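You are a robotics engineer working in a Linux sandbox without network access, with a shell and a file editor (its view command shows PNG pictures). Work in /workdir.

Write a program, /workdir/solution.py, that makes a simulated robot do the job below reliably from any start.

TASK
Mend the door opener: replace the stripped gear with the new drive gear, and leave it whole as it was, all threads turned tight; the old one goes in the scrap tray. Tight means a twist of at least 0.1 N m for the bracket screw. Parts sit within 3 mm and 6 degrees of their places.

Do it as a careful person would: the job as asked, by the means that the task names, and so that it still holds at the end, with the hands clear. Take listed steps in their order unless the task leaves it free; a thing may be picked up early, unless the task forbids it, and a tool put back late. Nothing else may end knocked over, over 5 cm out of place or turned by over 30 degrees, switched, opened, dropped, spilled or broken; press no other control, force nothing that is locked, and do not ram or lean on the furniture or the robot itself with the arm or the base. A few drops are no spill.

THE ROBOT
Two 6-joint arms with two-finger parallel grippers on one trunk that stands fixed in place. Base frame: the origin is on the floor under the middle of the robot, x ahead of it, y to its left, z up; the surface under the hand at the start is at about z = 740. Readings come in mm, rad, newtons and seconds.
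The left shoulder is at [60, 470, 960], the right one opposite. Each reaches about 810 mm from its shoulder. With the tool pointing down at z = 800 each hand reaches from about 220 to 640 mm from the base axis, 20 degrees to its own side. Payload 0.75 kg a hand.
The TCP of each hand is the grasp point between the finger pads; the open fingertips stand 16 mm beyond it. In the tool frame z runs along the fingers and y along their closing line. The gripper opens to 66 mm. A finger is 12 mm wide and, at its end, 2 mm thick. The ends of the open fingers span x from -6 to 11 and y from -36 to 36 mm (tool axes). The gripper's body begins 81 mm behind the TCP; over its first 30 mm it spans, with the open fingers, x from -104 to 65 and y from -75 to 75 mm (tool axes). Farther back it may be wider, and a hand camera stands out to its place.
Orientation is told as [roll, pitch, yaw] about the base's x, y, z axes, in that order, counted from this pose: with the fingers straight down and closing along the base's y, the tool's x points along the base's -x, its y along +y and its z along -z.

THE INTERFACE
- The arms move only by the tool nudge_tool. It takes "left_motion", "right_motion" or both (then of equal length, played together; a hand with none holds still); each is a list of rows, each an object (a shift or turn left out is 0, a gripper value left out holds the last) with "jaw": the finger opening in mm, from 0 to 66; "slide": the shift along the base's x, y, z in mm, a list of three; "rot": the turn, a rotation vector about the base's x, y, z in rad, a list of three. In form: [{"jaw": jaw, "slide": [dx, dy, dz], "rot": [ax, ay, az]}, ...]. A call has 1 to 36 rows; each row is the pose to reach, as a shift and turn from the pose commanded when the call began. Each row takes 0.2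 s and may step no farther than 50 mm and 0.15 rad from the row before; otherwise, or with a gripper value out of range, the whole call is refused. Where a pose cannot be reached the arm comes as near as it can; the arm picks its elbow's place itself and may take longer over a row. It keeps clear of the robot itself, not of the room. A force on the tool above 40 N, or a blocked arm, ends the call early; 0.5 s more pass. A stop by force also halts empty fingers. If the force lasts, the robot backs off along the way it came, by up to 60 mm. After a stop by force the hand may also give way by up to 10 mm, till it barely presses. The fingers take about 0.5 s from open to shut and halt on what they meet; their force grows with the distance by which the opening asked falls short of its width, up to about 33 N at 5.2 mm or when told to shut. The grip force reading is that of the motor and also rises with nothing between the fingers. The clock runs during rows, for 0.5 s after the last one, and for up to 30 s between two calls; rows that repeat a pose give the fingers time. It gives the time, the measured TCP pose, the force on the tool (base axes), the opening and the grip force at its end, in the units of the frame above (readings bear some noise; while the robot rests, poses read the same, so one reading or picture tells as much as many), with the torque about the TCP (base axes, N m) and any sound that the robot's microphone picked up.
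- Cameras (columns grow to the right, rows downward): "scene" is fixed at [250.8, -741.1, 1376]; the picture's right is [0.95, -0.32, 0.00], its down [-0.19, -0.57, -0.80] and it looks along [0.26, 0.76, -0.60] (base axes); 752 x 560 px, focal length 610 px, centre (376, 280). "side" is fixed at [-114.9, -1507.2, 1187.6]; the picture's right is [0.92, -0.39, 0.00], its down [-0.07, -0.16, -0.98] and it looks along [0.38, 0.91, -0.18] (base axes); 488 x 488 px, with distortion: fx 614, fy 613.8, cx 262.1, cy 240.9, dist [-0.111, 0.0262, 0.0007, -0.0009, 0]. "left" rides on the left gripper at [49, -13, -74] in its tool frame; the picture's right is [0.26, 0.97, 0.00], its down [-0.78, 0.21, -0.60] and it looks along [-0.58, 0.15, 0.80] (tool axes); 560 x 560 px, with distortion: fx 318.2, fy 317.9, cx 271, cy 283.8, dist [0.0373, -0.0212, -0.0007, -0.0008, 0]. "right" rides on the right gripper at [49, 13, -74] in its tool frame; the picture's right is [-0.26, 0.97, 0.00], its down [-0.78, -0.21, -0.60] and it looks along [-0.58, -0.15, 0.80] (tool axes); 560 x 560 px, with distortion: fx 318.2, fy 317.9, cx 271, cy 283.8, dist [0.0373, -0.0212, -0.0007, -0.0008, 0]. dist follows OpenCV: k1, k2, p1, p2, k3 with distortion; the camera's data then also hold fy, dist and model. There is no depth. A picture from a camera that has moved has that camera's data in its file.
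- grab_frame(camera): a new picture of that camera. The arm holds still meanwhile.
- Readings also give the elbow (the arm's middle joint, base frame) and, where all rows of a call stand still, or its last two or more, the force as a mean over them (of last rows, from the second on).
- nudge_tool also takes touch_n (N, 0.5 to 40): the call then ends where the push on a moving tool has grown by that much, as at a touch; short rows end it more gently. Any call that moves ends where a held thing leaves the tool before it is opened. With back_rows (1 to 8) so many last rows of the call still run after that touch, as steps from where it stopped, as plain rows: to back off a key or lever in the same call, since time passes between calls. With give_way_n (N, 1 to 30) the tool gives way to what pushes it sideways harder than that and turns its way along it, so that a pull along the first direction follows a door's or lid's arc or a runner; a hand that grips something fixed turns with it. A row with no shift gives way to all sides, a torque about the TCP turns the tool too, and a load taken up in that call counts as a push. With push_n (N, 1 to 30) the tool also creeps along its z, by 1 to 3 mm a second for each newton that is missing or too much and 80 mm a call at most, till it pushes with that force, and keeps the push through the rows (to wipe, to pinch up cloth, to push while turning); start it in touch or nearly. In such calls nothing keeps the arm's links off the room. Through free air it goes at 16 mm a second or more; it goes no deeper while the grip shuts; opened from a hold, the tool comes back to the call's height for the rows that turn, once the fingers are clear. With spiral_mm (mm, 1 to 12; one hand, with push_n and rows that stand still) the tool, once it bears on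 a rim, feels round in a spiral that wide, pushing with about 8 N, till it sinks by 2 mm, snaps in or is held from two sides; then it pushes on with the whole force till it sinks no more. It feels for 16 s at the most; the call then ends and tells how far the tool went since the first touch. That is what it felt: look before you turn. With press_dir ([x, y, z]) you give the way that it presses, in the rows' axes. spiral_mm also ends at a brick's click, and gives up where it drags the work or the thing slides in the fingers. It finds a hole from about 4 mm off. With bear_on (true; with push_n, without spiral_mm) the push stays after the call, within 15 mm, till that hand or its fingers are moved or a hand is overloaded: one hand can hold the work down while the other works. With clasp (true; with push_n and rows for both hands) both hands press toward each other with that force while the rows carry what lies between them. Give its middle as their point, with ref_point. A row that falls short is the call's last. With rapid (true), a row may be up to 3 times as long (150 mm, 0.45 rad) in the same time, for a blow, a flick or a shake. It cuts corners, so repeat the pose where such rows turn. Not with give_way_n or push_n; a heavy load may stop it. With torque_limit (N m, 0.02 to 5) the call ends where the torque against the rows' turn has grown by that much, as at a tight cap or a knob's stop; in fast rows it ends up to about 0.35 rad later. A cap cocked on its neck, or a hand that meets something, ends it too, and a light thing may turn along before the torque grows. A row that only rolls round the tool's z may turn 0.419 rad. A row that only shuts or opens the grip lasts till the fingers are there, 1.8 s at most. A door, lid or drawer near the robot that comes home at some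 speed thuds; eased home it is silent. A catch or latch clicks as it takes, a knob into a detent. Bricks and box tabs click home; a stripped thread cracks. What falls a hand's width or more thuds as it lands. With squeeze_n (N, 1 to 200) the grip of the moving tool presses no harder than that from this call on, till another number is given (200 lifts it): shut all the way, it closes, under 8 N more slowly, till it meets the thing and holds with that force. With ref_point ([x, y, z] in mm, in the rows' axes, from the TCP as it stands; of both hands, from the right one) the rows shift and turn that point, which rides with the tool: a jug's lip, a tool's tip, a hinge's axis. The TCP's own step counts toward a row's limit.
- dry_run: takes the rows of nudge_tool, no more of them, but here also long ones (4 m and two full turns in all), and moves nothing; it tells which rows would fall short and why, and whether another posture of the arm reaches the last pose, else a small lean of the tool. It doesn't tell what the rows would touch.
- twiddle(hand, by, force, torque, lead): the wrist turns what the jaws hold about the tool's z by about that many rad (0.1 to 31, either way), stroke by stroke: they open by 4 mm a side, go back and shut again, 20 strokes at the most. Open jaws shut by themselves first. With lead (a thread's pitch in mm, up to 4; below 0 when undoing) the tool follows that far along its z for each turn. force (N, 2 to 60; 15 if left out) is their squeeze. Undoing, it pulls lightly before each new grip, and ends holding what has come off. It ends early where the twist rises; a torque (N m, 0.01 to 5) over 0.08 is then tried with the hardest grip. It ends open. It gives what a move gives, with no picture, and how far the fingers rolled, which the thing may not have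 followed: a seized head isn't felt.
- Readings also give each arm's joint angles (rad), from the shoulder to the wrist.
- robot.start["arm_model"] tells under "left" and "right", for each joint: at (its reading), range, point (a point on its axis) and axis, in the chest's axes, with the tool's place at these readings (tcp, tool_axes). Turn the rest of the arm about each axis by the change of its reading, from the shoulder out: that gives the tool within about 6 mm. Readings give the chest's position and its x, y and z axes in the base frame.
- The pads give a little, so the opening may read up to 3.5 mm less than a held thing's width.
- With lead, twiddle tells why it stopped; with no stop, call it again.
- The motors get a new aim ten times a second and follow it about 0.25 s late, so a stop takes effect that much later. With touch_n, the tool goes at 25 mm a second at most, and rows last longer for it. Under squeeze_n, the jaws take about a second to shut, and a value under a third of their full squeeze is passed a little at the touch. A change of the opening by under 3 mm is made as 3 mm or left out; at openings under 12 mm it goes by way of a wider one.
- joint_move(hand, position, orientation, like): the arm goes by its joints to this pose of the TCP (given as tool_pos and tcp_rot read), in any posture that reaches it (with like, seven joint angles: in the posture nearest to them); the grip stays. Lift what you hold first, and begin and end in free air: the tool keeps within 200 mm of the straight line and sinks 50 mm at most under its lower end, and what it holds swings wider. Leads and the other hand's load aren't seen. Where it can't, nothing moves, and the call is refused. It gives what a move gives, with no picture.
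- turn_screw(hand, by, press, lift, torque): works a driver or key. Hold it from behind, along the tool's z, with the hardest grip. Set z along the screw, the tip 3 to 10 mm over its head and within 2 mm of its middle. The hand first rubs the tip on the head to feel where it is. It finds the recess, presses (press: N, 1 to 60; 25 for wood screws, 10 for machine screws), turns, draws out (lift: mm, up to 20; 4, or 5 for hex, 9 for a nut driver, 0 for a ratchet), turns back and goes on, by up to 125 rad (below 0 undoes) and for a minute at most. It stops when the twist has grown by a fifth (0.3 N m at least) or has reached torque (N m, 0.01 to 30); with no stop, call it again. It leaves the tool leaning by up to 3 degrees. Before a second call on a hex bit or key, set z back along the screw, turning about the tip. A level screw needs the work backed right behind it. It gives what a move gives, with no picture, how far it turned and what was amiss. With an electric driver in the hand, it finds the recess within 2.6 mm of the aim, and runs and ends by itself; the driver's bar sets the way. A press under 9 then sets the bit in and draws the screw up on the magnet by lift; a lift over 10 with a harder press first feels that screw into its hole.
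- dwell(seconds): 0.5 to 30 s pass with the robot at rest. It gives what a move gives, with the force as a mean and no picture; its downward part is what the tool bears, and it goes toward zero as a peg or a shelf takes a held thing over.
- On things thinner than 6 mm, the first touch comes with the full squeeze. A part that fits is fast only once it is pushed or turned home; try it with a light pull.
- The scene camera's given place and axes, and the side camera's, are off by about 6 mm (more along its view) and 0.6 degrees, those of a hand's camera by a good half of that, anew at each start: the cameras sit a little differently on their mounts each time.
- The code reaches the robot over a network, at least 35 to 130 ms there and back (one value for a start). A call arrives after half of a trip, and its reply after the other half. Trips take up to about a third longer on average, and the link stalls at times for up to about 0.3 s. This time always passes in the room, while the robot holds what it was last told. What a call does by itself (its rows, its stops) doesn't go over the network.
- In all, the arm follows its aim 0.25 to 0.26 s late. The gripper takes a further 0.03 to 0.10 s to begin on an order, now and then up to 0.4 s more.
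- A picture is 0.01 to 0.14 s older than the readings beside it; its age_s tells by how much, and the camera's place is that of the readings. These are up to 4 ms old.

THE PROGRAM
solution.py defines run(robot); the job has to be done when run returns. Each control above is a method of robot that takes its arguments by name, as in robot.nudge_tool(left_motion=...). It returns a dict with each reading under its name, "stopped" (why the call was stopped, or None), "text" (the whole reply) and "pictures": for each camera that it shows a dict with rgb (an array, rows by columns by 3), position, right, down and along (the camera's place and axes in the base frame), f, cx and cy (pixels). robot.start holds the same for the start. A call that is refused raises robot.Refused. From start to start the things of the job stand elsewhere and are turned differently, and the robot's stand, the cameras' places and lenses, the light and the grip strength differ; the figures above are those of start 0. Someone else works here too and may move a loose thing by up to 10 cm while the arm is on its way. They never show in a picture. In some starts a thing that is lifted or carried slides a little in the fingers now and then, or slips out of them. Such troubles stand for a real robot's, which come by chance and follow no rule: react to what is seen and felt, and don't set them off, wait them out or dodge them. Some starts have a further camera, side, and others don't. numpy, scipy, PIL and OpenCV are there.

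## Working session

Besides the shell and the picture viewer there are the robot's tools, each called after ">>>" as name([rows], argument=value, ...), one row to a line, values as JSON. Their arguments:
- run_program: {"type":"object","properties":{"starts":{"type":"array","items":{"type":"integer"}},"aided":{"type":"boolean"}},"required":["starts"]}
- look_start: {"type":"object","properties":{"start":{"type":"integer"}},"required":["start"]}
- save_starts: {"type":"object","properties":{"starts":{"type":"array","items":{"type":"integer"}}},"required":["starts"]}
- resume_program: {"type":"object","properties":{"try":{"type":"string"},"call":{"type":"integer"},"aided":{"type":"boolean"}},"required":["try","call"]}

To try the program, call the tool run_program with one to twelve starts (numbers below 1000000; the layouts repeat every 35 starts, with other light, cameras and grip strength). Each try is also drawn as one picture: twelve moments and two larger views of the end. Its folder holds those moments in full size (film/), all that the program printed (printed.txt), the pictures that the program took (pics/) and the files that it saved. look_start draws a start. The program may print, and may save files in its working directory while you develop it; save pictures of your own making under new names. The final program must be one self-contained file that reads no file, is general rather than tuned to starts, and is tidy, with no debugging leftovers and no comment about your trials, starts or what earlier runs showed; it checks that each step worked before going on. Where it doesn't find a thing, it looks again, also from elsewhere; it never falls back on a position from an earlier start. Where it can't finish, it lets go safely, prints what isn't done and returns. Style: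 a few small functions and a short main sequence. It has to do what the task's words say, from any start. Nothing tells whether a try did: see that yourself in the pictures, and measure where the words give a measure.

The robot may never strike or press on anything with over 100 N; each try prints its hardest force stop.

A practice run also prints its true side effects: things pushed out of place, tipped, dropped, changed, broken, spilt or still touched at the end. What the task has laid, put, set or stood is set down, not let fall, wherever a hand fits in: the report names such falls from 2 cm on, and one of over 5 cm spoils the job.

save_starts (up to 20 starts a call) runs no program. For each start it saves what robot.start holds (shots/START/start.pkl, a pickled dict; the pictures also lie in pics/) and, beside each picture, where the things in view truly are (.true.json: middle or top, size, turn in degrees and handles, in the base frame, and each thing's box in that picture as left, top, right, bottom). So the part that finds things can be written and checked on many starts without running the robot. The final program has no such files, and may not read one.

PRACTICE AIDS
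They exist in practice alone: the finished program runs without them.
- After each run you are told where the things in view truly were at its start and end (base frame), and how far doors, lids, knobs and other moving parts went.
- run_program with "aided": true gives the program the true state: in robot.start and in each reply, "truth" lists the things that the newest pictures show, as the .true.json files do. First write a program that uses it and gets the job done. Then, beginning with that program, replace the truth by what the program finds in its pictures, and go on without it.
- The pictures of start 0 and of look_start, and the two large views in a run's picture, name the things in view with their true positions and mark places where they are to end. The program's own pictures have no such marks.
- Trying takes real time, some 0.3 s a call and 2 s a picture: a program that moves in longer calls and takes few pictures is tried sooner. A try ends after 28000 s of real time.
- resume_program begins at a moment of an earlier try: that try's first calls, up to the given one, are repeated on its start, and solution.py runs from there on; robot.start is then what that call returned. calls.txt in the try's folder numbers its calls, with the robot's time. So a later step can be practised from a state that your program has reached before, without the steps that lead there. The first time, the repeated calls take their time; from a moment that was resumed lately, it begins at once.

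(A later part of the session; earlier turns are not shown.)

View /workdir/runs/107_start1080/film.png

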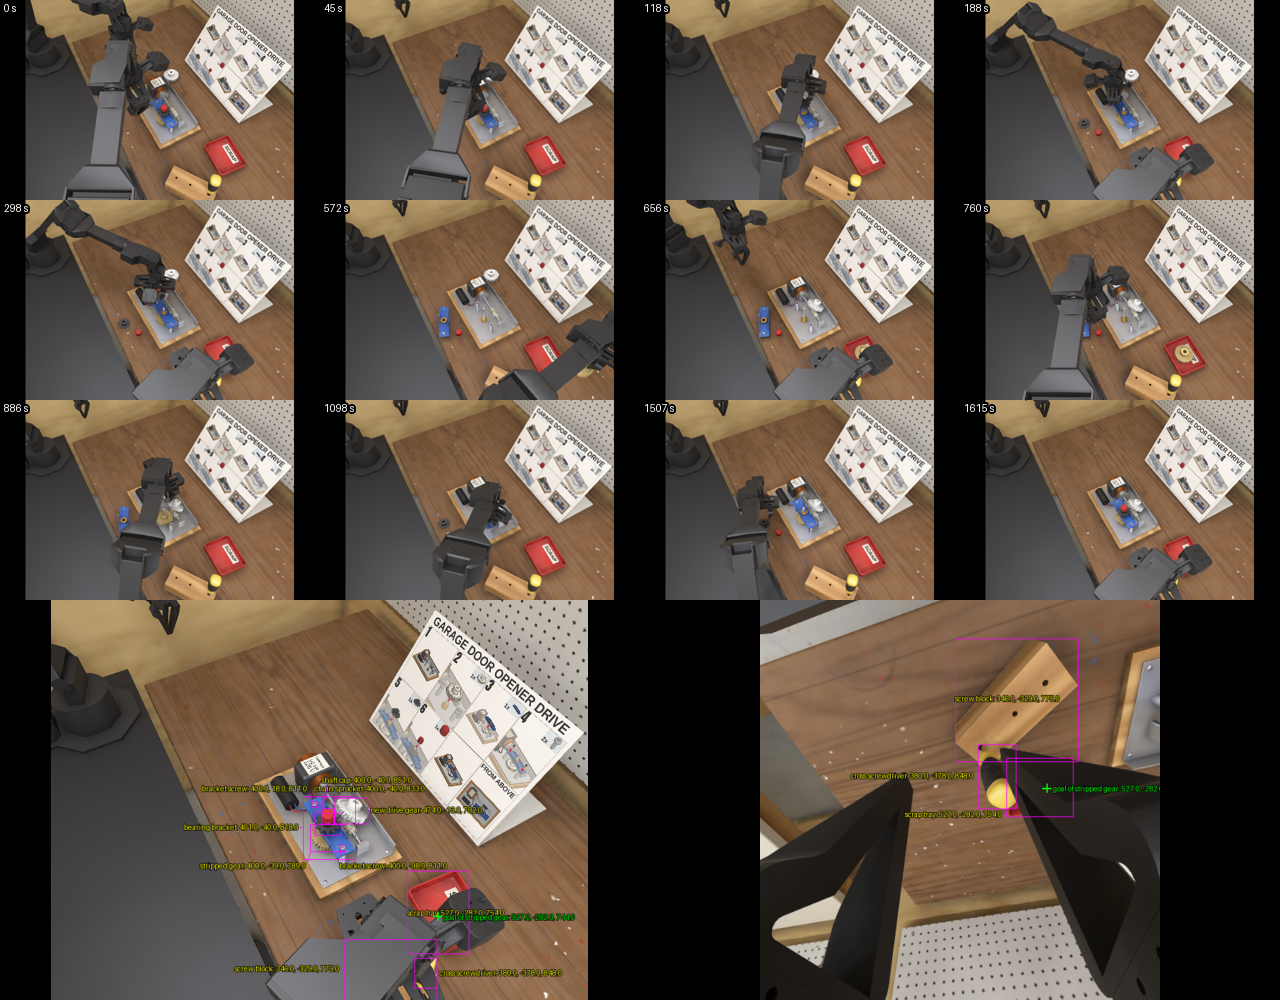

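```bash
cd /workdir; sed -n 440,900p solution.py
```

```text
        near, far = np.array([8.9, s * (gap / 2 + 1.3), 16]), np.array([-1.2, s * gap / 2, 16])
        back, flank = np.array([-14.7, s * 4.1, -40]), np.array([4., s * 9.05, -20])
        parts += [line(far + [1, 0, 0], far + [9, 0, 0], (0, -s, 0), -LIGHT, 0, .5),
                  line(far + .05 * back, far + .9 * back, (0, -s, 0), -LIGHT, 0, 2.5),
                  line(near + .1 * flank, near + .8 * flank, (1, 0, .5), -LIGHT, 0, 1.6)]
    return np.vstack(parts)


def finger_bulk(gap, side):
    corners = np.array([(-1.2, 0, 16), (8.9, 0, 16), (8.9, 1.5, 16), (-27, 7, -55), (17, 7, -55), (18, 24, -30),
                        (-20, 40, -45)])
    return (corners + [0, gap / 2, 0]) * [1, side, 1]


class Arm:
    """An arm's model, that model's errors as learnt from pictures, and the arm's moves."""
    JOINTS = [0, 1, 3, 4, 5, 6]
    FRICTION = np.array([.003, .015, .003, .002, .002, .002])
    SLACK = np.array([0, 0, .35, .4, .8, 0])  # the share of a joint's lag that it makes up once the arm moves
    REACH, LOWEST = 592, 1.2

    def __init__(self, bench, name):
        self.bench, self.name, self.side = bench, name, 1 if name == 'left' else -1
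        model, chest = bench.now['arm_model'][name], np.array(bench.now['chest position'])
        self.zero, axes, points = (np.array(model[key])[self.JOINTS] for key in ('at', 'axis', 'point'))
        self.axes, self.points = axes / norm(axes, axis=1)[:, None], points + chest
        self.rest = pose(model['tcp'] + chest, turn(turn_of(np.transpose(model['tool_axes']))))
        self.shoulder = self.points[1]
        self.picture = bench.now['pictures'][name]
        self.mount = inv(self.reading()) @ View(self.picture).T
        self.bias, self.doubt = np.zeros(9), spread(.02, .04, .04, .06, .05, .02, 10, 10, 4)
        self.sag, self.seen_at = np.array([0, .018, .006, 0, 0, 0]), self.joints()
        self.aim, self.load = None, None
        self.home = pose((300, 400 * self.side, 1060), pointing(0))

    def get(self, key):
        return np.array(self.bench.now[f'{self.name}_{key}'])

    def joints(self):
        return self.get('joint angles')[self.JOINTS]

    def wrist(self):
        return self.joints()[5] * np.sign(self.axes[5] @ self.rest[:3, 2])

    def reading(self):
        return pose(self.get('tool_pos'), Rotation.from_euler('xyz', self.get('tcp_rot')).as_matrix() @ DOWN)

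    def forward(self, q):
        """The model's tool pose and Jacobian at the joint angles q."""
        T, axes, points = np.eye(4), [], []
        for axis, point, R in zip(self.axes, self.points, turn(self.axes * (q - self.zero)[:, None])):
            axes.append(T[:3, :3] @ axis)
            points.append(apply(T, point))
            T = T @ pose(point - R @ point, R)
        T = T @ self.rest
        return T, np.vstack([np.cross(axes, T[:3, 3] - points).T, np.transpose(axes)])

    def reading_at(self, q):
        return self.forward(q)[0] @ inv(self.forward(self.joints())[0]) @ self.reading()

    @staticmethod
    def without(J, joint, gap):
        """The turns of the other joints that close the gap; the tool's lean gives way."""
        weight = np.array([1, 1, 1, 30, 30, 30.])
        return np.linalg.lstsq(np.delete(J, joint, 1) * weight[:, None], gap * weight, rcond=None)[0]

    def joints_at(self, reading, q):
        T = reading @ inv(self.reading()) @ self.forward(self.joints())[0]
        for _ in range(60):
            now, J = self.forward(q)
            d = np.linalg.solve(J, gap_to(now, T))
            if q[2] + d[2] < .1:
                d = np.insert(self.without(J, 2, gap_to(now, T) - J[:, 2] * (.1 - q[2])), 2, .1 - q[2])
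            q = q + d / max(1., abs(d).max() / .3)
            if abs(d).max() < 1e-5:
                break
        return q

    def true(self, q=None):
        """Where the tool really is at the joint readings q."""
        return pose(self.bias[6:]) @ self.reading_at((self.joints() if q is None else q) + self.bias[:6])

    def solve(self, T, q, shoulder=None):
        """Joint readings near q for the true pose T, if need be with the shoulder's angle given."""
        q = self.joints_at(pose(-self.bias[6:]) @ T, q + self.bias[:6]) - self.bias[:6]
        if shoulder is not None or q[1] > self.LOWEST:
            q[1] = shoulder or self.LOWEST
            for _ in range(4):
                q += np.insert(self.without(self.forward(q + self.bias[:6])[1], 1, gap_to(self.true(q), T)), 1, 0)
        return q

    # seeing

    def calibrate(self, least):
        """Correct the camera's mount from the outline of the fingers."""
        view, E = View(self.bench.picture(self.name), self.mount), finger_outline(self.get('finger_gap'))
        doubt = spread(5, 5, 5, .005, .005, .005)
        T, good, _ = best_fit(fit(view, E, np.eye(4), PINCH, doubt, pose(p), (7, 5, 3, 2, 2), 4)
                              for p in itertools.product(range(-10, 11, 4), repeat=3))
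        if good > least:
            self.mount = inv(T) @ self.mount
        return good > least

    def masked(self, tool, load):
        """The last picture as a view from this pose of the tool, less what the fingers and the load hide."""
        view = View(self.picture, tool @ self.mount)
        for side in (-1, 1):
            view = view.without(apply(tool, finger_bulk(self.get('finger_gap'), side)))
        return view.without(apply(tool @ load.held, load.hull)) if load else view

    def view(self, of_load=False):
        """A new picture. Where it shows the opener, that corrects the arm's model."""
        self.picture, where = self.bench.picture(self.name), self.bench.opener.T
        view = self.masked(self.true(), self.load)
        blur = np.inf if where is None else self.locate(view, self.bench.landmarks(), where)
        view = self.masked(self.true(), None if of_load else self.load)
        view.located, view.sharp = blur < np.inf, blur < 1.2
        return view

    def locate(self, view, E, where):
        """Correct the model from the outline E, known to stand at where. Gives the doubt left about the hand."""
        q, tool = self.joints(), self.true()
        drift = .0005 + abs(q - self.seen_at)[[0, 1, 2, 2, 2, 5]] * [.012, .012, .012, .012, .012, .0024]
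        doubt = self.doubt + spread(*drift, .2, .2, .2)
        H = np.hstack([self.forward(q + self.bias[:6])[1], np.eye(6)[:, :3]])
        S = H @ doubt @ H.T + spread(.1, .1, .1, .001, .001, .001)
        guesses = sweep(view, E, where, 60, 3, 4) if np.trace(S[:3, :3]) > 16 else []
        T, good, left = best_fit(fit(view, E, where, tool[:3, 3], S, guess) for guess in guesses + [where])
        target, gain = where @ inv(T) @ tool, doubt @ H.T @ inv(S)
        if good < min(.42 + norm(gap_to(tool, target) * np.repeat([.015, 8], 3)), .75):
            return np.inf
        for _ in range(3):
            self.bias = self.bias + gain @ gap_to(self.true(), target)
        self.doubt, self.seen_at = doubt - gain @ (S - left) @ gain.T, q
        return np.sqrt(np.diag(left)[:2].max())

    # planning

    def stretch(self, T):
        """From the shoulder to the wrist."""
        return T[:3, 3] - 200 * T[:3, 2] - self.shoulder

    def elbow(self, T):
        """From the shoulder to the elbow."""
        v = self.stretch(T)
        rise = UP - v * v[2] / (v @ v)
        return v / 2 + rise / norm(rise) * np.sqrt(max(303 ** 2 - v @ v / 4, 0))

    def crook(self, T):
        """How far the hand is bent in from the forearm's line. A straight wrist is hard to steer."""
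        v = self.stretch(T)
        return ((v - self.elbow(T)) / 303 - T[:3, 2])[:2] @ v[:2] / norm(v[:2])

    def twist(self, T):
        """The hand's yaw, counted from the arm's own heading."""
        return heading(turn(-UP * heading(self.stretch(T))) @ np.cross(T[:3, 1], UP))

    def between(self, A, B, shares):
        """Poses on the straight way from A to B, turning the way that the wrist can."""
        yaw = UP * (self.twist(B) - self.twist(A) + heading(self.stretch(B)) - heading(self.stretch(A)))
        rest = turn_of(turn(-yaw) @ B[:3, :3] @ A[:3, :3].T)
        return [pose(A[:3, 3] * (1 - s) + B[:3, 3] * s, turn(yaw * s) @ turn(rest * s) @ A[:3, :3]) for s in shares]

    def within_reach(self, T, spare=12):
        v = self.stretch(T)
        excess = 1 - np.sqrt((self.REACH - spare) ** 2 - v[2] ** 2) / norm(v[:2])
        return pose(-max(excess, 0) * v * [1, 1, 0]) @ T

    def clearance(self, T, whole=True):
        """How far the forearm and the hand stay from all things; if whole, also the fingers and their load."""
        balls = np.vstack([BODY, FINGERS]) if whole else BODY
        if whole and self.load:
            margin = np.full(len(self.load.bulk), self.load.askew * max(self.load.patch) / 4)
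            balls = np.vstack([balls, np.c_[apply(self.load.held, self.load.bulk), margin]])
        P = np.vstack([apply(T, balls[:, :3]), self.shoulder + np.linspace(self.stretch(T), self.elbow(T), 7)])
        return (self.bench.distance(P, self.load) - np.r_[balls[:, 3], np.full(7, 32)]).min()

    def room(self, T, whole=True):
        return min(self.clearance(T, whole), 3 * (self.REACH - norm(self.stretch(T))), norm(T[:2, 3]) - 215)

    def over(self, T, least=30):
        """The lowest pose above T from which the hand can move sideways."""
        return next((raised(T, h) for h in range(least, 220, 5) if self.clearance(raised(T, h)) > 10), raised(T, least))

    def route(self, A, B):
        """The lowest clear way from A to B. It may be as tight as an end is, but only close to that end."""
        def lift(T):
            enough = min(15, *(room - 1 + .25 * norm((T - P)[:2, 3]) for P, room in ends))
            heights = np.arange(0, max(1120 - T[2, 3], 1), 8)
            return next((h for h in heights if self.clearance(self.within_reach(raised(T, h))) > enough), heights[-1])

        ends, d = [(T, self.clearance(T)) for T in (A, B)], gap_to(A, self.between(A, B, [.5])[0])
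        poses = self.between(A, B, np.linspace(0, 1, 3 + int(norm(d[:3]) / 7 + norm(d[3:]) / .08)))
        lifts, corners = maximum_filter1d([lift(T) for T in poses], 3), [0]
        while corners[-1] < len(poses) - 1:
            rises = lifts[corners[-1] + 1:] - lifts[corners[-1]]
            corners.append(len(poses) - 1 - np.argmax((rises / np.arange(1, len(rises) + 1))[::-1]))
        return [self.within_reach(raised(poses[k], lifts[k])) for k in corners if lifts[k]] + [B]

    # moving

    def sync(self):
        """Command the pose that the arm is in, so that the commanded pose is known."""
        self.aim = self.reading_at(self.joints() - self.sag)
        self.bench.call('joint_move', hand=self.name, position=self.aim[:3, 3].tolist(),
                        orientation=Rotation.from_matrix(self.aim[:3, :3] @ DOWN).as_euler('xyz').tolist(),
                        like=np.insert(self.joints(), 2, 0).tolist())

    def send(self, steps, jaw=None, **options):
        """Play shifts and turns from the commanded pose. Tells whether they ran to their end."""
        grip = {} if jaw is None else {'jaw': jaw}
        rows = [dict(slide=d[:3].tolist(), rot=d[3:].tolist(), **grip) for d in steps]
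        reply = self.bench.call('nudge_tool', **{self.name + '_motion': rows}, **options)
        stopped = reply['stopped'] or 'out of reach' in reply['text']
        self.aim = moved(self.aim, steps[-1])
        if stopped:
            self.sync()
        return not stopped

    def go(self, T, step=25., stiff=False, free=True, bear=0.):
        """Move straight to the true pose T, leading each joint by its sag and friction, and the shoulder by bear."""
        start, now = self.joints(), self.true()
        half = self.between(now, T, [.5])[0]
        bend = abs(self.solve(T, start)[2] - start[2])
        n = 1 + int(max(norm(gap_to(now, T)[:3]) / step, norm(gap_to(now, half)[3:]) / .055, bend / .06))
        shares = np.r_[.5, 1:n, n - .3, n - .08, n] / n if n > 1 else [1]
        aims, q, way = [], start, np.zeros(6)
        for P in self.between(now, T, shares):
            last, q = q, self.solve(P, q, start[1] if stiff else None)
            way = np.clip(way + (q - last) / .004, -1, 1)
            aims.append(self.reading_at(q - self.sag + self.FRICTION * way + [0, bear, 0, 0, 0, 0]))
        if not self.follow(aims + aims[-1:]):
            return False
        if free:
            off = self.joints() - self.joints_at(self.aim, self.joints())
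            slid = (abs(way) == 1) & ((self.joints() - start) * way > .005)
            stuck = np.clip(self.sag, off - self.FRICTION, off + self.FRICTION)
            seen = np.where(slid, off + self.FRICTION * way, stuck)
            self.sag = self.sag + .3 * (seen - self.sag)
        return True

    def follow(self, aims):
        d = gap_to(self.aim, aims[0])
        n = int(max(norm(d[:3]) / 45, norm(d[3:]) / .14)) + 1
        aims = [moved(self.aim, d * k / n) for k in range(1, n)] + aims
        return all(self.send([gap_to(self.aim, A) for A in aims[k:k + 24]]) for k in range(0, len(aims), 24))

    def settle(self, T, tolerance=1., tries=3):
        for _ in range(tries):
            d = gap_to(self.true(), T)
            if norm(d[:3] * [1, 1, .6]) > tolerance or norm(d[3:]) > .025:
                self.go(T, stiff=abs(self.solve(T, self.joints())[1] - self.joints()[1]) < .015)

    def travel(self, T):
        """Go to T round all that is known to stand in the way. The other arm makes room first."""
        for arm in self.bench.arms:
            if arm is not self and arm.true()[1, 3] * arm.side < 350:
                arm.travel_alone(arm.home)
        self.bench.working = self
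        self.travel_alone(T)

    def travel_alone(self, T):
        for stop in self.route(self.true(), T):
            if not self.go(stop, 25 if self.load else 35):
                raise Missed(f'the {self.name} arm was stopped on its way')

    def roll(self, angle, sink=0):
        """Bear down by sink and turn the hand, while the wrist keeps the fingertips in place."""
        steps, wrist = [], apply(self.aim, (0, 0, -200))
        for a in np.linspace(0, angle, int(abs(angle) / .4) + 2):
            T = self.aim @ level((0, 0, 0), a)
            swing = np.cross(apply(T, TIPS) - wrist, apply(self.aim, TIPS) - wrist) / 216 ** 2
            steps.append(gap_to(self.aim, raised(about(wrist, swing) @ T, -sink)))
        self.send(steps)

    def jaw(self, gap, rows=2, **options):
        return self.send([np.zeros(6)] * rows, gap, **options)

    def holds(self):
        return self.get('finger_gap') > self.load.width - 6

    def check_grip(self):
        if not self.holds():
            raise Missed(f'the {self.load.name} is not in the hand')

    def land(self, point, goal, clear, depth, tolerance=.5):
        """Sink by the shoulder alone while the wrist steers a point of the hand over the goal.

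        The point stays clear above the goal until it is centred; then it is led to that depth below it.
        An early touch ends the move.
        """
        for left in range(20, -1, -1):
            q, tool, step = self.joints(), self.true(), np.zeros(6)
            J, aim = self.forward(q + self.bias[:6])[1], self.joints_at(self.aim, q)
            J = J[:3] + np.cross(J[3:].T, tool[:3, :3] @ point).T
            miss = goal - apply(tool, point) + np.r_[J[:2] @ (self.SLACK * (q - aim - self.sag)), 0]
            centred = bool(not left or norm(miss[:2]) < tolerance and -miss[2] < clear + 1.5)
            step[1] = (miss[2] - depth if centred else np.clip(miss[2] + clear, -4, 0)) / J[2, 1]
            step[3:5] = np.linalg.solve(J[:2, 3:5], miss[:2] - .7 * J[:2, 1] * step[1] if centred else .8 * miss[:2])
            self.follow([self.reading_at(aim + step * share) for share in (.25, .5, .75) * centred + (1, 1, 1)])
            if self.load:
                self.check_grip()
            if centred or self.get('ft_force')[2] > 16:
                return

    def rock(self, width):
        y = self.true()[:3, 1]
        self.send([np.r_[width * (np.cross(y, UP) * np.sin(a) + .4 * y * np.sin(2 * a)),
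                         self.load.play * (UP * np.sin(2 * a) + .3 * y * np.sin(3 * a))]
                   for a in np.linspace(0, 2 * np.pi, 17)[1:]])

    def ease(self, T, way, rocks=6):
        """Go up (way 1) or down to T in short steps, and rock the load where it binds. Tells whether it got there."""
        stalls, left = 0, way * (T - self.true())[2, 3]
        while left > 4.5 and stalls <= rocks and self.holds():
            self.go(raised(T, -way * max(left - 14, -3)), 5, free=False)
            if way * (T - self.true())[2, 3] > max(left - 4, 4.5):
                stalls += 1
                if stalls <= rocks:
                    self.rock(2 + .7 * stalls)
            left = way * (T - self.true())[2, 3]
        self.check_grip()
        return left < 4.5

    def seek(self, T):
        """Push the load lightly down to T, feeling round for the way where it bears on a rim. Gives the way left."""
        stalls, left = 0, np.inf
        while left > 4.5 and stalls < 3 and self.get('finger_gap') > self.load.width - 2.5:
            self.bench.call('nudge_tool', **{self.name + '_motion': [{}, {}]}, push_n=6, spiral_mm=5,
                            press_dir=[0, 0, -1])
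            self.sync()
            self.check_grip()
            left, was = (self.true() - T)[2, 3], left
            stalls += left > was - 4
        return left

    def press(self, T, force):
        """Push down in small steps until the tool bears that force, something snaps home, or it is well below T."""
        for _ in range(force):
            if self.get('ft_force')[2] > force or 'snap' in self.bench.heard or (T - self.true())[2, 3] > 4:
                break
            self.send([np.r_[-3 * UP, 0, 0, 0]])


# ---------------------------------------------------------------- the bench

PLATFORM = 180, 838


class Bench:
    """The robot, the things before it, and the bare table as far as it has been seen."""

    def __init__(self, robot):
        self.robot, self.now, self.things = robot, robot.start, make_things()
        self.__dict__.update(self.things)
        self.left, self.right = self.arms = Arm(self, 'left'), Arm(self, 'right')
        self.table, self.edge = np.zeros(MAP.shape[:2], bool), PLATFORM[0]
        self.working, self.heard = self.right, ''

    def call(self, name, **arguments):
        reply = getattr(self.robot, name)(**arguments)
        if 'left_tool_pos' in reply:
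            self.now, self.heard = reply, f"{self.heard} {reply.get('heard', '')}".strip()
        return reply

    def picture(self, camera):
        self.call('dwell', seconds=.5)
        return self.call('grab_frame', camera=camera)['pictures'][camera]

    def distance(self, P, *ignored):
        """How far the points P are from the nearest thing, or from the robot's own platform."""
        least = norm(np.maximum(P[:, ::2] - PLATFORM, 0), axis=1)
        for thing in self.things.values():
            if thing.T is not None and thing not in ignored:
                p = ((P - thing.T[:3, 3]) @ thing.T[:3, :3])[:, None]
                low, high = np.hsplit(np.array(thing.boxes), 2)
                d = np.maximum(low - p, p - high)
                least = np.minimum(least, (norm(np.maximum(d, 0), axis=2) + np.minimum(d.max(2), 0)).min(1))
        return least

    def nearest(self, T):
        return min(self.arms, key=lambda arm: norm(T[:3, 3] - arm.shoulder))

    def holder(self):
        return next((arm for arm in self.arms if arm.load), None)

    def on_shaft(self, T):
        return norm((T - self.opener.T)[:2, 3]) < 8 and T[2, 3] > TABLE + 25

    def under(self, T):
        """The loose thing that a part at T lies on, if any."""
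        bases = [base for base in (self.tray, self.sprocket) if base.T is not None and not self.on_shaft(base.T)]
        return next((base for base in bases if norm((T - base.T)[:2, 3]) < 1), None)

    def seat(self, part):
        return raised(self.opener.T, part.seat)

    def landmarks(self):
        """The opener's outline: with the bracket while that is on, and its fittings while the screwdriver is out."""
        if any(arm.load is self.driver for arm in self.arms):
            return np.vstack([self.opener.edges, FITTINGS])
        if self.bracket.T is not None and self.on_shaft(self.bracket.T):
            return self.opener.edges
        return np.vstack([PLATE, POSTS])

    def scene(self):
        return View(self.picture('scene'))

    def lookouts(self, thing):
        """Pictures from ever more places, those nearest to the thing's last place first.

        Each new search for a thing turns to the scene camera later, so that one picture cannot mislead it for good.
        """
        thing.searches += 1
        places = [(arm, pose((x, y * arm.side, 1050), pointing(0, tilt)))
                  for y in (260, 130, 400) for arm in self.arms[::-1] for x, tilt in ((270, 0), (350, .4))]
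        if thing.T is not None:
            places.sort(key=lambda place: abs(place[1][1, 3] - thing.T[1, 3]))
        for count, (arm, T) in enumerate(places, 1):
            if count >= min(thing.searches, 4):
                yield self.scene()
            arm.travel(T)
            yield arm.view()

    def past_opener(self, view):
        """The view less all that the opener hides."""
        for box in self.opener.boxes if self.opener.T is not None else ():
            view = view.without(apply(self.opener.T, list(itertools.product(*zip(box[:3], box[3:])))))
        return view

    def search(self, thing, view, heights):
        """The best fit of a thing that stands at one of these heights over the table."""
        self.map_table(view)
        tries = [(self.past_opener(view), TABLE), *((view, TABLE + z) for z in heights)]
        T, good, z = best_fit((*thing.search(seen, z), z) for seen, z in tries)
        return None if T is None else raised(flat(T), z - T[2, 3]), good

    def find(self, thing, views=(), heights=(0,)):
        """Find a thing in these views or else in new ones, with a closer look at whatever is much like it."""
        for group in itertools.chain([views], zip(self.lookouts(thing))):
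            T, good = best_fit(self.search(thing, view, heights) for view in group)
            if .25 < good < thing.sure:
                arm, x, y = self.nearest(T), *T[:2, 3]
                arm.travel(arm.within_reach(pose((max(x - 40, 260), y, 1030), pointing(0))))
                T, good = self.search(thing, arm.view(), heights)
            if good >= thing.sure:
                thing.T = T
                return
        raise Failed(f'the {thing.name} was not found')

    def map_table(self, view):
        self.table |= cv2.morphologyEx(brown(*view.plan(TABLE)).astype(np.uint8), cv2.MORPH_CLOSE, np.ones((7, 7))) > 0


def orient(bench, arm):
    """Fit an arm's model to the opener from high above it. Gives that view."""
    arm.doubt = arm.doubt + spread(*[.005] * 6, 2, 2, 2)
    for shift in ((-50, 0, 290), (-90, 40, 290), (-30, -40, 290), (-70, 0, 290)):
        arm.travel(arm.within_reach(pose(apply(bench.opener.T, shift) + [0, 30 * arm.side, 0], pointing(0))))
        view = arm.view()
        if view.located:
```

```bash
cd /workdir; sed -n 900,1320p solution.py
```

```text
        if view.located:
            return view
    raise Failed(f'the {arm.name} hand does not see the opener')


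def front_edge(bench, arm):
    """The x at which the table ends toward the robot: a long, straight step from grey to brown, seen from above."""
    arm.travel(pose((300, 130 * arm.side, 1050), pointing(0, -.2)))
    r, _, b = arm.view().plan(TABLE)
    tint, x = (r - b) / (r + b + 1), MAP[0, :-8, 0]
    length = 2 * ((tint[:, 8:] - tint[:, :-8] > .14) & (r[:, :-8] > 0)).sum(0)
    return x[(length > 240) & (x < bench.opener.T[0, 3] - 90)].max(initial=PLATFORM[0])


def survey(bench):
    """Find all things, and fit each arm's model to the opener."""
    views = [View(bench.now['pictures']['scene'])]
    for arm in bench.arms:
        arm.sync()
        arm.go(pose([*arm.true()[:2, 3], arm.home[2, 3]], pointing(0)), 35)
        for x, y, least in ((0, 0, .9), (80, 0, .85), (40, 70, .8), (40, -70, .7)):
            arm.go(pose((x, y, 0)) @ arm.home, 35)
            if arm.calibrate(least):
                break
        else:
            raise Failed(f'the {arm.name} camera does not see its fingers')
    views.append(bench.scene())
    bench.find(bench.opener, views)
    for part in (bench.cap, bench.sprocket, bench.bracket, bench.old):
        part.T = bench.seat(part)
    for arm in bench.arms:
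        views.insert(0, orient(bench, arm))
    for view in views:
        bench.map_table(view)
    for thing in (bench.block, bench.tray, bench.new):
        bench.find(thing, views)
    bench.driver.T = bench.block.T @ HOLSTER
    bench.edge = front_edge(bench, bench.right)


# ---------------------------------------------------------------- choosing a grip and a place

NEVER = 1e4  # the cost of what cannot be done


def stance(arm, part, grip, T, any_yaw):
    """The cost of holding a part at T with this grip, and the part's pose at the best yaw."""
    bench, best = arm.bench, (NEVER, T)
    ahead = heading(T[:3, 3] - arm.shoulder) - heading(-grip[:, 0])
    lift = TABLE + 130 - T[2, 3] if bench.on_shaft(T) else 40
    for option in [spun(T, ahead + yaw) for yaw in sorted(np.arange(-5, 6) * .35, key=abs)] if any_yaw else [T]:
        hand = option @ grip
        cost = (max(50 * lean(hand), 150 * lean(hand) - 56) + 4 * arm.twist(hand) ** 2
                + .3 * max(norm(arm.stretch(hand)) - 565, 0) + 200 * max(.22 - arm.crook(hand), 0))
        if cost < best[0] and abs(arm.twist(hand)) < 2.3 and norm(arm.stretch(raised(hand, lift))) < arm.REACH:
            room = min(arm.room(hand, False), arm.room(raised(hand, lift), False))
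            if not bench.on_shaft(T) and not part.round:
                room = min(room, bench.distance(apply(option, part.bulk - UP * 15), part, bench.sprocket).min() - 8)
            best = min(best, (cost + 2 * max(15 - room, 0) + 6 * max(3 - room, 0), option), key=first)
    return best


def holds(bench, part, goal=None):
    """Ways to hold a part where it is, or at a goal: the cost, the arm, the grip and the part's pose."""
    if goal is None and part.T is None:
        return [(0, bench.holder(), part.grip, None)]
    pairs = [(bench.holder(), part.grip)] if part.T is None else itertools.product(bench.arms, part.grips())
    T, any_yaw = (part.T, part.round) if goal is None else (goal, part.round or not bench.on_shaft(goal))
    return [(cost, arm, grip, P) for arm, grip in pairs for cost, P in [stance(arm, part, grip, T, any_yaw)]]


def free_spot(bench, part, *trips):
    """The cost and pose of the best bare place for the part.

    Each further trip to that place names a part, its height there, and the holds at the trip's other end.
    """
    table = bench.table & (MAP[..., 0] > bench.edge)
    inside = 2 * cv2.distanceTransform(table.astype(np.uint8), cv2.DIST_L2, 3)[::6, ::6].ravel()
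    P = np.c_[MAP[::6, ::6].reshape(-1, 2), np.full(len(inside), TABLE)]
    P = P[(inside > 42) & (bench.distance(P, part) > part.patch[0] / 2 + 20)]
    trips = [(thing, z, sorted(ways, key=first)) for thing, z, ways in [(part, 0, holds(bench, part)), *trips]]
    best = NEVER, None
    for p in sorted(P, key=lambda p: norm(p - bench.opener.T[:3, 3])):
        away = p - bench.opener.T[:3, 3]
        cost = norm(away) / 12 + max(away[0], 0) / 6 + sum(ways[0][0] for _, _, ways in trips)
        for thing, z, ways in trips:
            extra = NEVER
            for there, arm, grip, _ in ways:
                if there < ways[0][0] + min(extra, best[0] - cost, 30):
                    extra = min(extra, there - ways[0][0] + stance(arm, thing, grip, level(p + UP * z), True)[0])
            cost += extra
        best = min(best, (cost, level(p)), key=first)
    return best


def choose(bench, part, goal):
    """The arm, the grip and the part's two poses for one trip to the goal, or to a stop on the way."""
    def cheapest(goal):
        ends = zip(holds(bench, part), holds(bench, part, goal))
        return min(((a[0] + b[0], *a[1:], b[3]) for a, b in ends), key=first)

    cost, *way = cheapest(goal)
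    if part.T is None and (cost > 90 or part.askew or part.misses % 3 == 0):
        cost, *way = cheapest(resting_place(bench, part))
    elif part.round and part.T is not None and cost > 50:
        relay, stop = free_spot(bench, part, (part, 0, holds(bench, part, goal)))
        if relay < min(cost - 10, NEVER) and norm((stop - part.T)[:3, 3]) > 30:
            cost, *way = cheapest(stop)
    if cost >= NEVER:
        raise Failed(f'the {part.name} is out of reach')
    return way


def bare_place(bench, part, *riders):
    """A place on the table for a part and the riders that are to be laid on it."""
    _, place = free_spot(bench, part, *((rider, part.height, holds(bench, rider)) for rider in riders))
    if place is None:
        raise Failed(f'there is no room for the {part.name}')
    return place


def resting_place(bench, part, *riders):
    """Where a part waits. The bracket rides on the parked sprocket, so that its screws hang free."""
    if part is bench.bracket:
        return raised(bench.sprocket.T, bench.sprocket.height)
    return bare_place(bench, part, *riders)


# ---------------------------------------------------------------- moving a part

SHAFT_TOP, LEDGES = 114.5, (0, 18, 50, 82)
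SHIFTS = [(0, 0, 0), (0, 0, 0), (1.5, 0, 0), (-1.5, 0, 0), (0, 1.5, 0), (0, -1.5, 0)]


def spot_aslant(view, part, near, least):
    T, good = part.aslant(view, near)
    if good > least:
        part.T = T
    return good > least


def spot(arm, part):
    """Look for the part close to where it should be, and note its place. Tells whether it was seen."""
    view, bench = arm.view(), arm.bench
    if bench.on_shaft(part.T):
        T, good = part.fit(view, part.T, (2, 2, 3), (.01, .01), (5, 3, 2, 2))
        return view.located and good > .45 and norm(gap_to(part.T, T)[:3]) < 4
    T, good = part.search(view, part.T[2, 3], part.T, 130)
    if good > .48:
        part.T = flat(T) if lean(T) < .12 else T
    return part.fell and spot_aslant(view, part, flat(T), max(good + .12, .6)) or good > .48


def confirm(arm, thing):
    """Make sure that a thing is still about where it was. If not, find it and start over."""
    was = thing.T
    if not spot(arm, thing):
        if not arm.bench.on_shaft(was):
            arm.bench.find(thing)
        raise Missed(f'the {thing.name} is not where it was')
    if norm((thing.T - was)[:3, 3]) > 20 or abs(lean(thing.T) - lean(was)) > .15:
        raise Missed(f'the {thing.name} has moved')


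def let_go(arm, place):
    part = arm.load
    arm.jaw(min(part.width + 20, 64))
    arm.load, part.T, part.fell, part.askew = None, place, False, False
    arm.go(arm.over(arm.true(), 40), 12, free=False)


def take(arm, part, grip, start):
    """Pinch the part and lift it clear."""
    arm.jaw(min(part.width + 24, 64), 1)
    arm.travel(arm.over(start @ grip, 40))
    confirm(arm, part)
    start = spun(part.T, heading(start[:, 0])) if part.round else part.T
    arm.settle(arm.over(start @ grip), 2)
    arm.go(raised(start @ grip, 2), 8)
    arm.settle(start @ grip, 1.3)
    arm.jaw(0, 3, squeeze_n=200)
    arm.load, part.grip, part.held, part.places, part.T = part, grip, inv(arm.true()) @ start, [start], None
    part.held[1, 3] = 0
    if abs(arm.get('finger_gap') - part.width) > 3.2:
        let_go(arm, start)
        raise Missed(f'the {part.name} was not gripped well')
    if not arm.ease(raised(arm.over(start @ grip), 4), 1):
        arm.ease(start @ grip, -1)
        let_go(arm, start)
        raise Stuck(f'the {part.name} does not come up')


def in_hand(arm, part):
    """Note how the part sits in the fingers, in which it may have slid down or swung. Gives the view."""
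    view, tool, best = arm.view(of_load=True), arm.true(), (None, 0.)
    axes = turn(UP * heading(np.cross(tool[:3, 1], UP)))
    for swing, slide in itertools.product((0, .15, -.15, .4, -.4), (0, 6, 12)):
        guess = tool @ pose(UP * slide) @ about(PINCH, [0, swing, 0]) @ part.held
        best = best_fit([best, part.fit(view, guess, (3, .7, 3), (.01, .07), axes=axes, height=max(part.pinch, 4))])
        if best[1] > .75:
            break
    arm.check_grip()
    if best[1] > .45:
        part.held = inv(tool) @ best[0]
    part.askew = best[1] < .45 or lean(part.grip @ part.held) > .22
    return view


def peek(arm, goal, base):
    """Look past the load at the thing that it is to go on. Gives the goal as seen from there."""
    def fault(T):
        view = arm.masked(T, part)
        return norm(T - above) / 400 - view.shows(lay(view, base.edges, was)[1]).mean() - min(arm.room(T), 15) / 30

    part, was = arm.load, base.T
    above = raised(arm.over(goal @ part.grip), base.standoff)
    poses = [above @ pose((x, y, 0)) for x in (0, 30, 70, 110) for y in (-110, -80, -55, 55, 80, 110)]
    arm.travel(sorted(poses, key=fault)[part.misses % 4])
    if base is arm.bench.opener:
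        arm.view()
    else:
        confirm(arm, base)
    return pose((base.T - was)[:3, 3] * [1, 1, 0]) @ goal


def bring(arm, part, goal):
    """Hold the part over the goal. Gives the pose that the hand has when the part is there."""
    bench, hand = arm.bench, goal @ part.grip
    arm.travel(arm.over(hand))
    part.places.insert(0, goal)
    if not in_hand(arm, part).sharp and bench.on_shaft(goal):
        peek(arm, goal, bench.opener)
        arm.travel(arm.over(hand))
        in_hand(arm, part)
    hand = pose((goal - hand @ part.held)[:3, 3]) @ hand if part.round or part.askew else goal @ inv(part.held)
    arm.settle(arm.over(hand), 2)
    return hand


def slide_on(arm, part, hand):
    """Slide the part down the shaft and press it home. Tells whether it is there."""
    bench, snaps = arm.bench, part is arm.bench.cap
    bench.heard = ''
    if part.askew:
        return False
    arm.land(part.held[:3, 3], apply(bench.opener.T, UP * SHAFT_TOP) + SHIFTS[part.misses % 6], 5, 4)
    if arm.seek(hand) > 12:
        return False
    if snaps:
        in_hand(arm, part)
    if not part.askew:
        arm.press(hand, 25 if snaps else 7)
    return 'snap' in bench.heard or not snaps


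def set_down(arm, part, hand):
    arm.ease(hand, -1, rocks=0)
    arm.press(raised(hand, -8), 7)
    return True


def put(arm, part, goal):
    """Bring the held part over the goal, lower it until it rests, and let go."""
    hand = bring(arm, part, goal)
    down = (slide_on if arm.bench.on_shaft(goal) else set_down)(arm, part, hand)
    if not down or arm.true()[2, 3] > hand[2, 3] + 9:
        arm.go(arm.over(hand), 8, free=False)
        in_hand(arm, part)
        raise Missed(f'the {part.name} does not go down')
    let_go(arm, goal)
    confirm(arm, part)


def move(bench, part, goal):
    """Move a part to the goal, which may lie on a loose thing, in one trip or more."""
    for _ in range(3):
        arm, grip, start, end = choose(bench, part, goal)
        if start is not None:
            take(arm, part, grip, start)
        put(arm, part, peek(arm, end, bench.under(end)) if bench.under(end) else end)
        if norm((end - goal)[:3, 3]) < 1:
            return
    raise Failed(f'the {part.name} could not be moved')


def track(arm, part):
    """Find a part that has fallen: in its place, caught aslant on the shaft, or wherever it has come to lie."""
    bench, part.fell = arm.bench, True
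    top = raised(bench.opener.T, SHAFT_TOP - 8)
    for place in part.places:
        shaft = bench.on_shaft(place)
        part.T = bench.seat(part) if shaft else place
        arm.travel(arm.over(level((top if shaft else place)[:3, 3], heading(place[:, 0])) @ part.grip, 40))
        if spot(arm, part) or shaft and spot_aslant(arm.view(), part, top, .6):
            return
    bench.find(part, heights=LEDGES)


def recover(bench):
    """After a miss: see where a lost load has gone, and fit the working arm to the opener afresh."""
    arm = bench.working
    part = arm.load
    if part:
        part.misses += 1
    if part and not arm.holds():
        arm.load = None
        arm.jaw(20)
        arm.go(raised(arm.true(), 25), free=False)
        arm.jaw(64)
        if part is bench.driver:
            part.T = bench.block.T @ HOLSTER
        else:
            track(arm, part)
    if bench.opener.T is not None and not (arm.load and part.misses % 2):
        orient(bench, arm)


# ---------------------------------------------------------------- turning a screw by hand

RISE, PITCH, STROKE = 6, 1, 2.8
LEAD = PITCH * STROKE / np.pi


def leaning(arm, p, angle):
    """The pose with the fingertips at p and the wrist at that angle, leaning outward no more than the reach needs."""
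    poses = [pose(p, pointing(heading(p - arm.shoulder), tilt)) for tilt in np.arange(0, .3, .01)]
    T = next((T for T in poses if norm(arm.stretch(T @ pose(-UP * TIPS))) < 584), poses[-1])
    return T @ level((0, 0, 0), angle) @ pose(-TIPS)


def visit(bench, name):
    """Bring the nearer hand over a screw. Gives that arm, and the place of the head when it is seated."""
    seated = apply(bench.opener.T, SCREWS[name])
    arm = bench.nearest(pose(seated))
    arm.jaw(30, 1)
    arm.travel(leaning(arm, seated + UP * 25, 0))
    arm.view()
    return arm, seated


def head_height(arm, seated):
    """How far a screw's head stands over its seat, as seen from two sides; None if it is not upright in its hole."""
    arm.jaw(30, 1)
    arm.go(leaning(arm, seated + UP * 25, arm.wrist()), free=False)
    for angles in ((-1.3, 1.3), (.8, -.8), (-1.7, .3)):
        T, doubt, seen = pose(seated + UP * RISE / 2), spread(1, 1, 4, .01, .01, .01), 0
        for angle in angles:
            arm.roll(angle - arm.wrist())
            view = arm.view()
            T, good, doubt = fit(view, HEAD, T, T[:3, 3], doubt + spread(.4, .4, .2, 0, 0, 0), reaches=(8, 5, 3, 2, 2))
            seen += view.located * good
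        if seen > 1.4:
            return T[2, 3] - seated[2]


def pinch_head(arm, p, angle, squeeze):
    """Pinch a head with the fingertips at p and the wrist at that angle."""
    arm.jaw(21, 1)
    arm.go(leaning(arm, p + UP * 16, arm.wrist()), free=False)
    arm.roll(angle - arm.wrist())
    arm.go(leaning(arm, p + UP * 8, arm.wrist()), free=False)
    for _ in range(3):
        arm.land(TIPS, p, 4.5, 2, .8)
        if apply(arm.true(), TIPS)[2] < p[2] + 1.8:
            break
    arm.jaw(0, 3, squeeze_n=squeeze)


def stroke(arm, p, way, squeeze, legs):
    """Pinch a head and roll it, inward if way is 1. Tells whether the fingers stayed on it and round its middle."""
    pinch_head(arm, p, -way * STROKE, squeeze)
    for leg in range(legs):
        arm.roll((way * STROKE - arm.wrist()) / (legs - leg), 0 if leg else 3)
        if arm.get('finger_gap') < 8 or norm((apply(arm.true(), TIPS) - p)[:2]) > 5.3:
            arm.jaw(21)
            arm.go(raised(arm.true(), 12), free=False)
            return False
    return True


def spin(bench, name, way):
    """Run a screw in to its seat (way 1) or out of its thread (way -1) with the fingers.

    The head's height and the strokes so far tell how many are left; one more is added to be sure.
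    """
    (arm, seated), height, gone, finished = visit(bench, name), 0, 0, False
    for _ in range(10):
        before, height = height, head_height(arm, seated)
        if height is None and way < 0:
            return
        if height is None:
            raise Missed(f'the {name} screw is not in its hole')
        left = max(height if way > 0 else RISE - min(height + .6, gone), 0)
        if finished and left < (1.2 if abs(height - before) > .5 else 2.6):
            return
        strokes = 4 if left > 4.5 else int(left / LEAD) + 2
        styles = [(9, 4) if way > 0 and left - k * LEAD < 1.5 else (200, 1) if way < 0 and height < 2 else (14, 1)
                  for k in range(strokes)]
        held = next((k for k, style in enumerate(styles) if not stroke(arm, seated - UP, way, *style)), strokes)
        gone, finished = gone + held * LEAD, left <= 4.5 and (held == strokes or way > 0)
    raise Failed(f'the {name} screw does not turn')


# ---------------------------------------------------------------- tightening with the screwdriver

HANDLE, SLEEVE, BIT, SLANT, SWEEP, TIGHT = 132, 189.3, 4.5, .43, .9, .27


def sight_driver(arm):
    """Look down on the block and note its place. Gives the screwdriver's axis if it stands there as expected."""
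    block, driver = arm.bench.block, arm.bench.driver
    was = block.T
    arm.travel(arm.within_reach(was @ HOLSTER @ pose((0, 25, 260), pointing(0))))
    view = arm.view()
    T, good = block.search(view, TABLE, block.T, 130)
    if good > .5:
        block.T = flat(T)
    else:
        arm.bench.find(block)
    driver.T = block.T @ HOLSTER
    ends = [P[:3, 3] - driver.T[:3, 3] for P in view.patches(yellow, driver.T[2, 3] + 195, (34, 34))]
```

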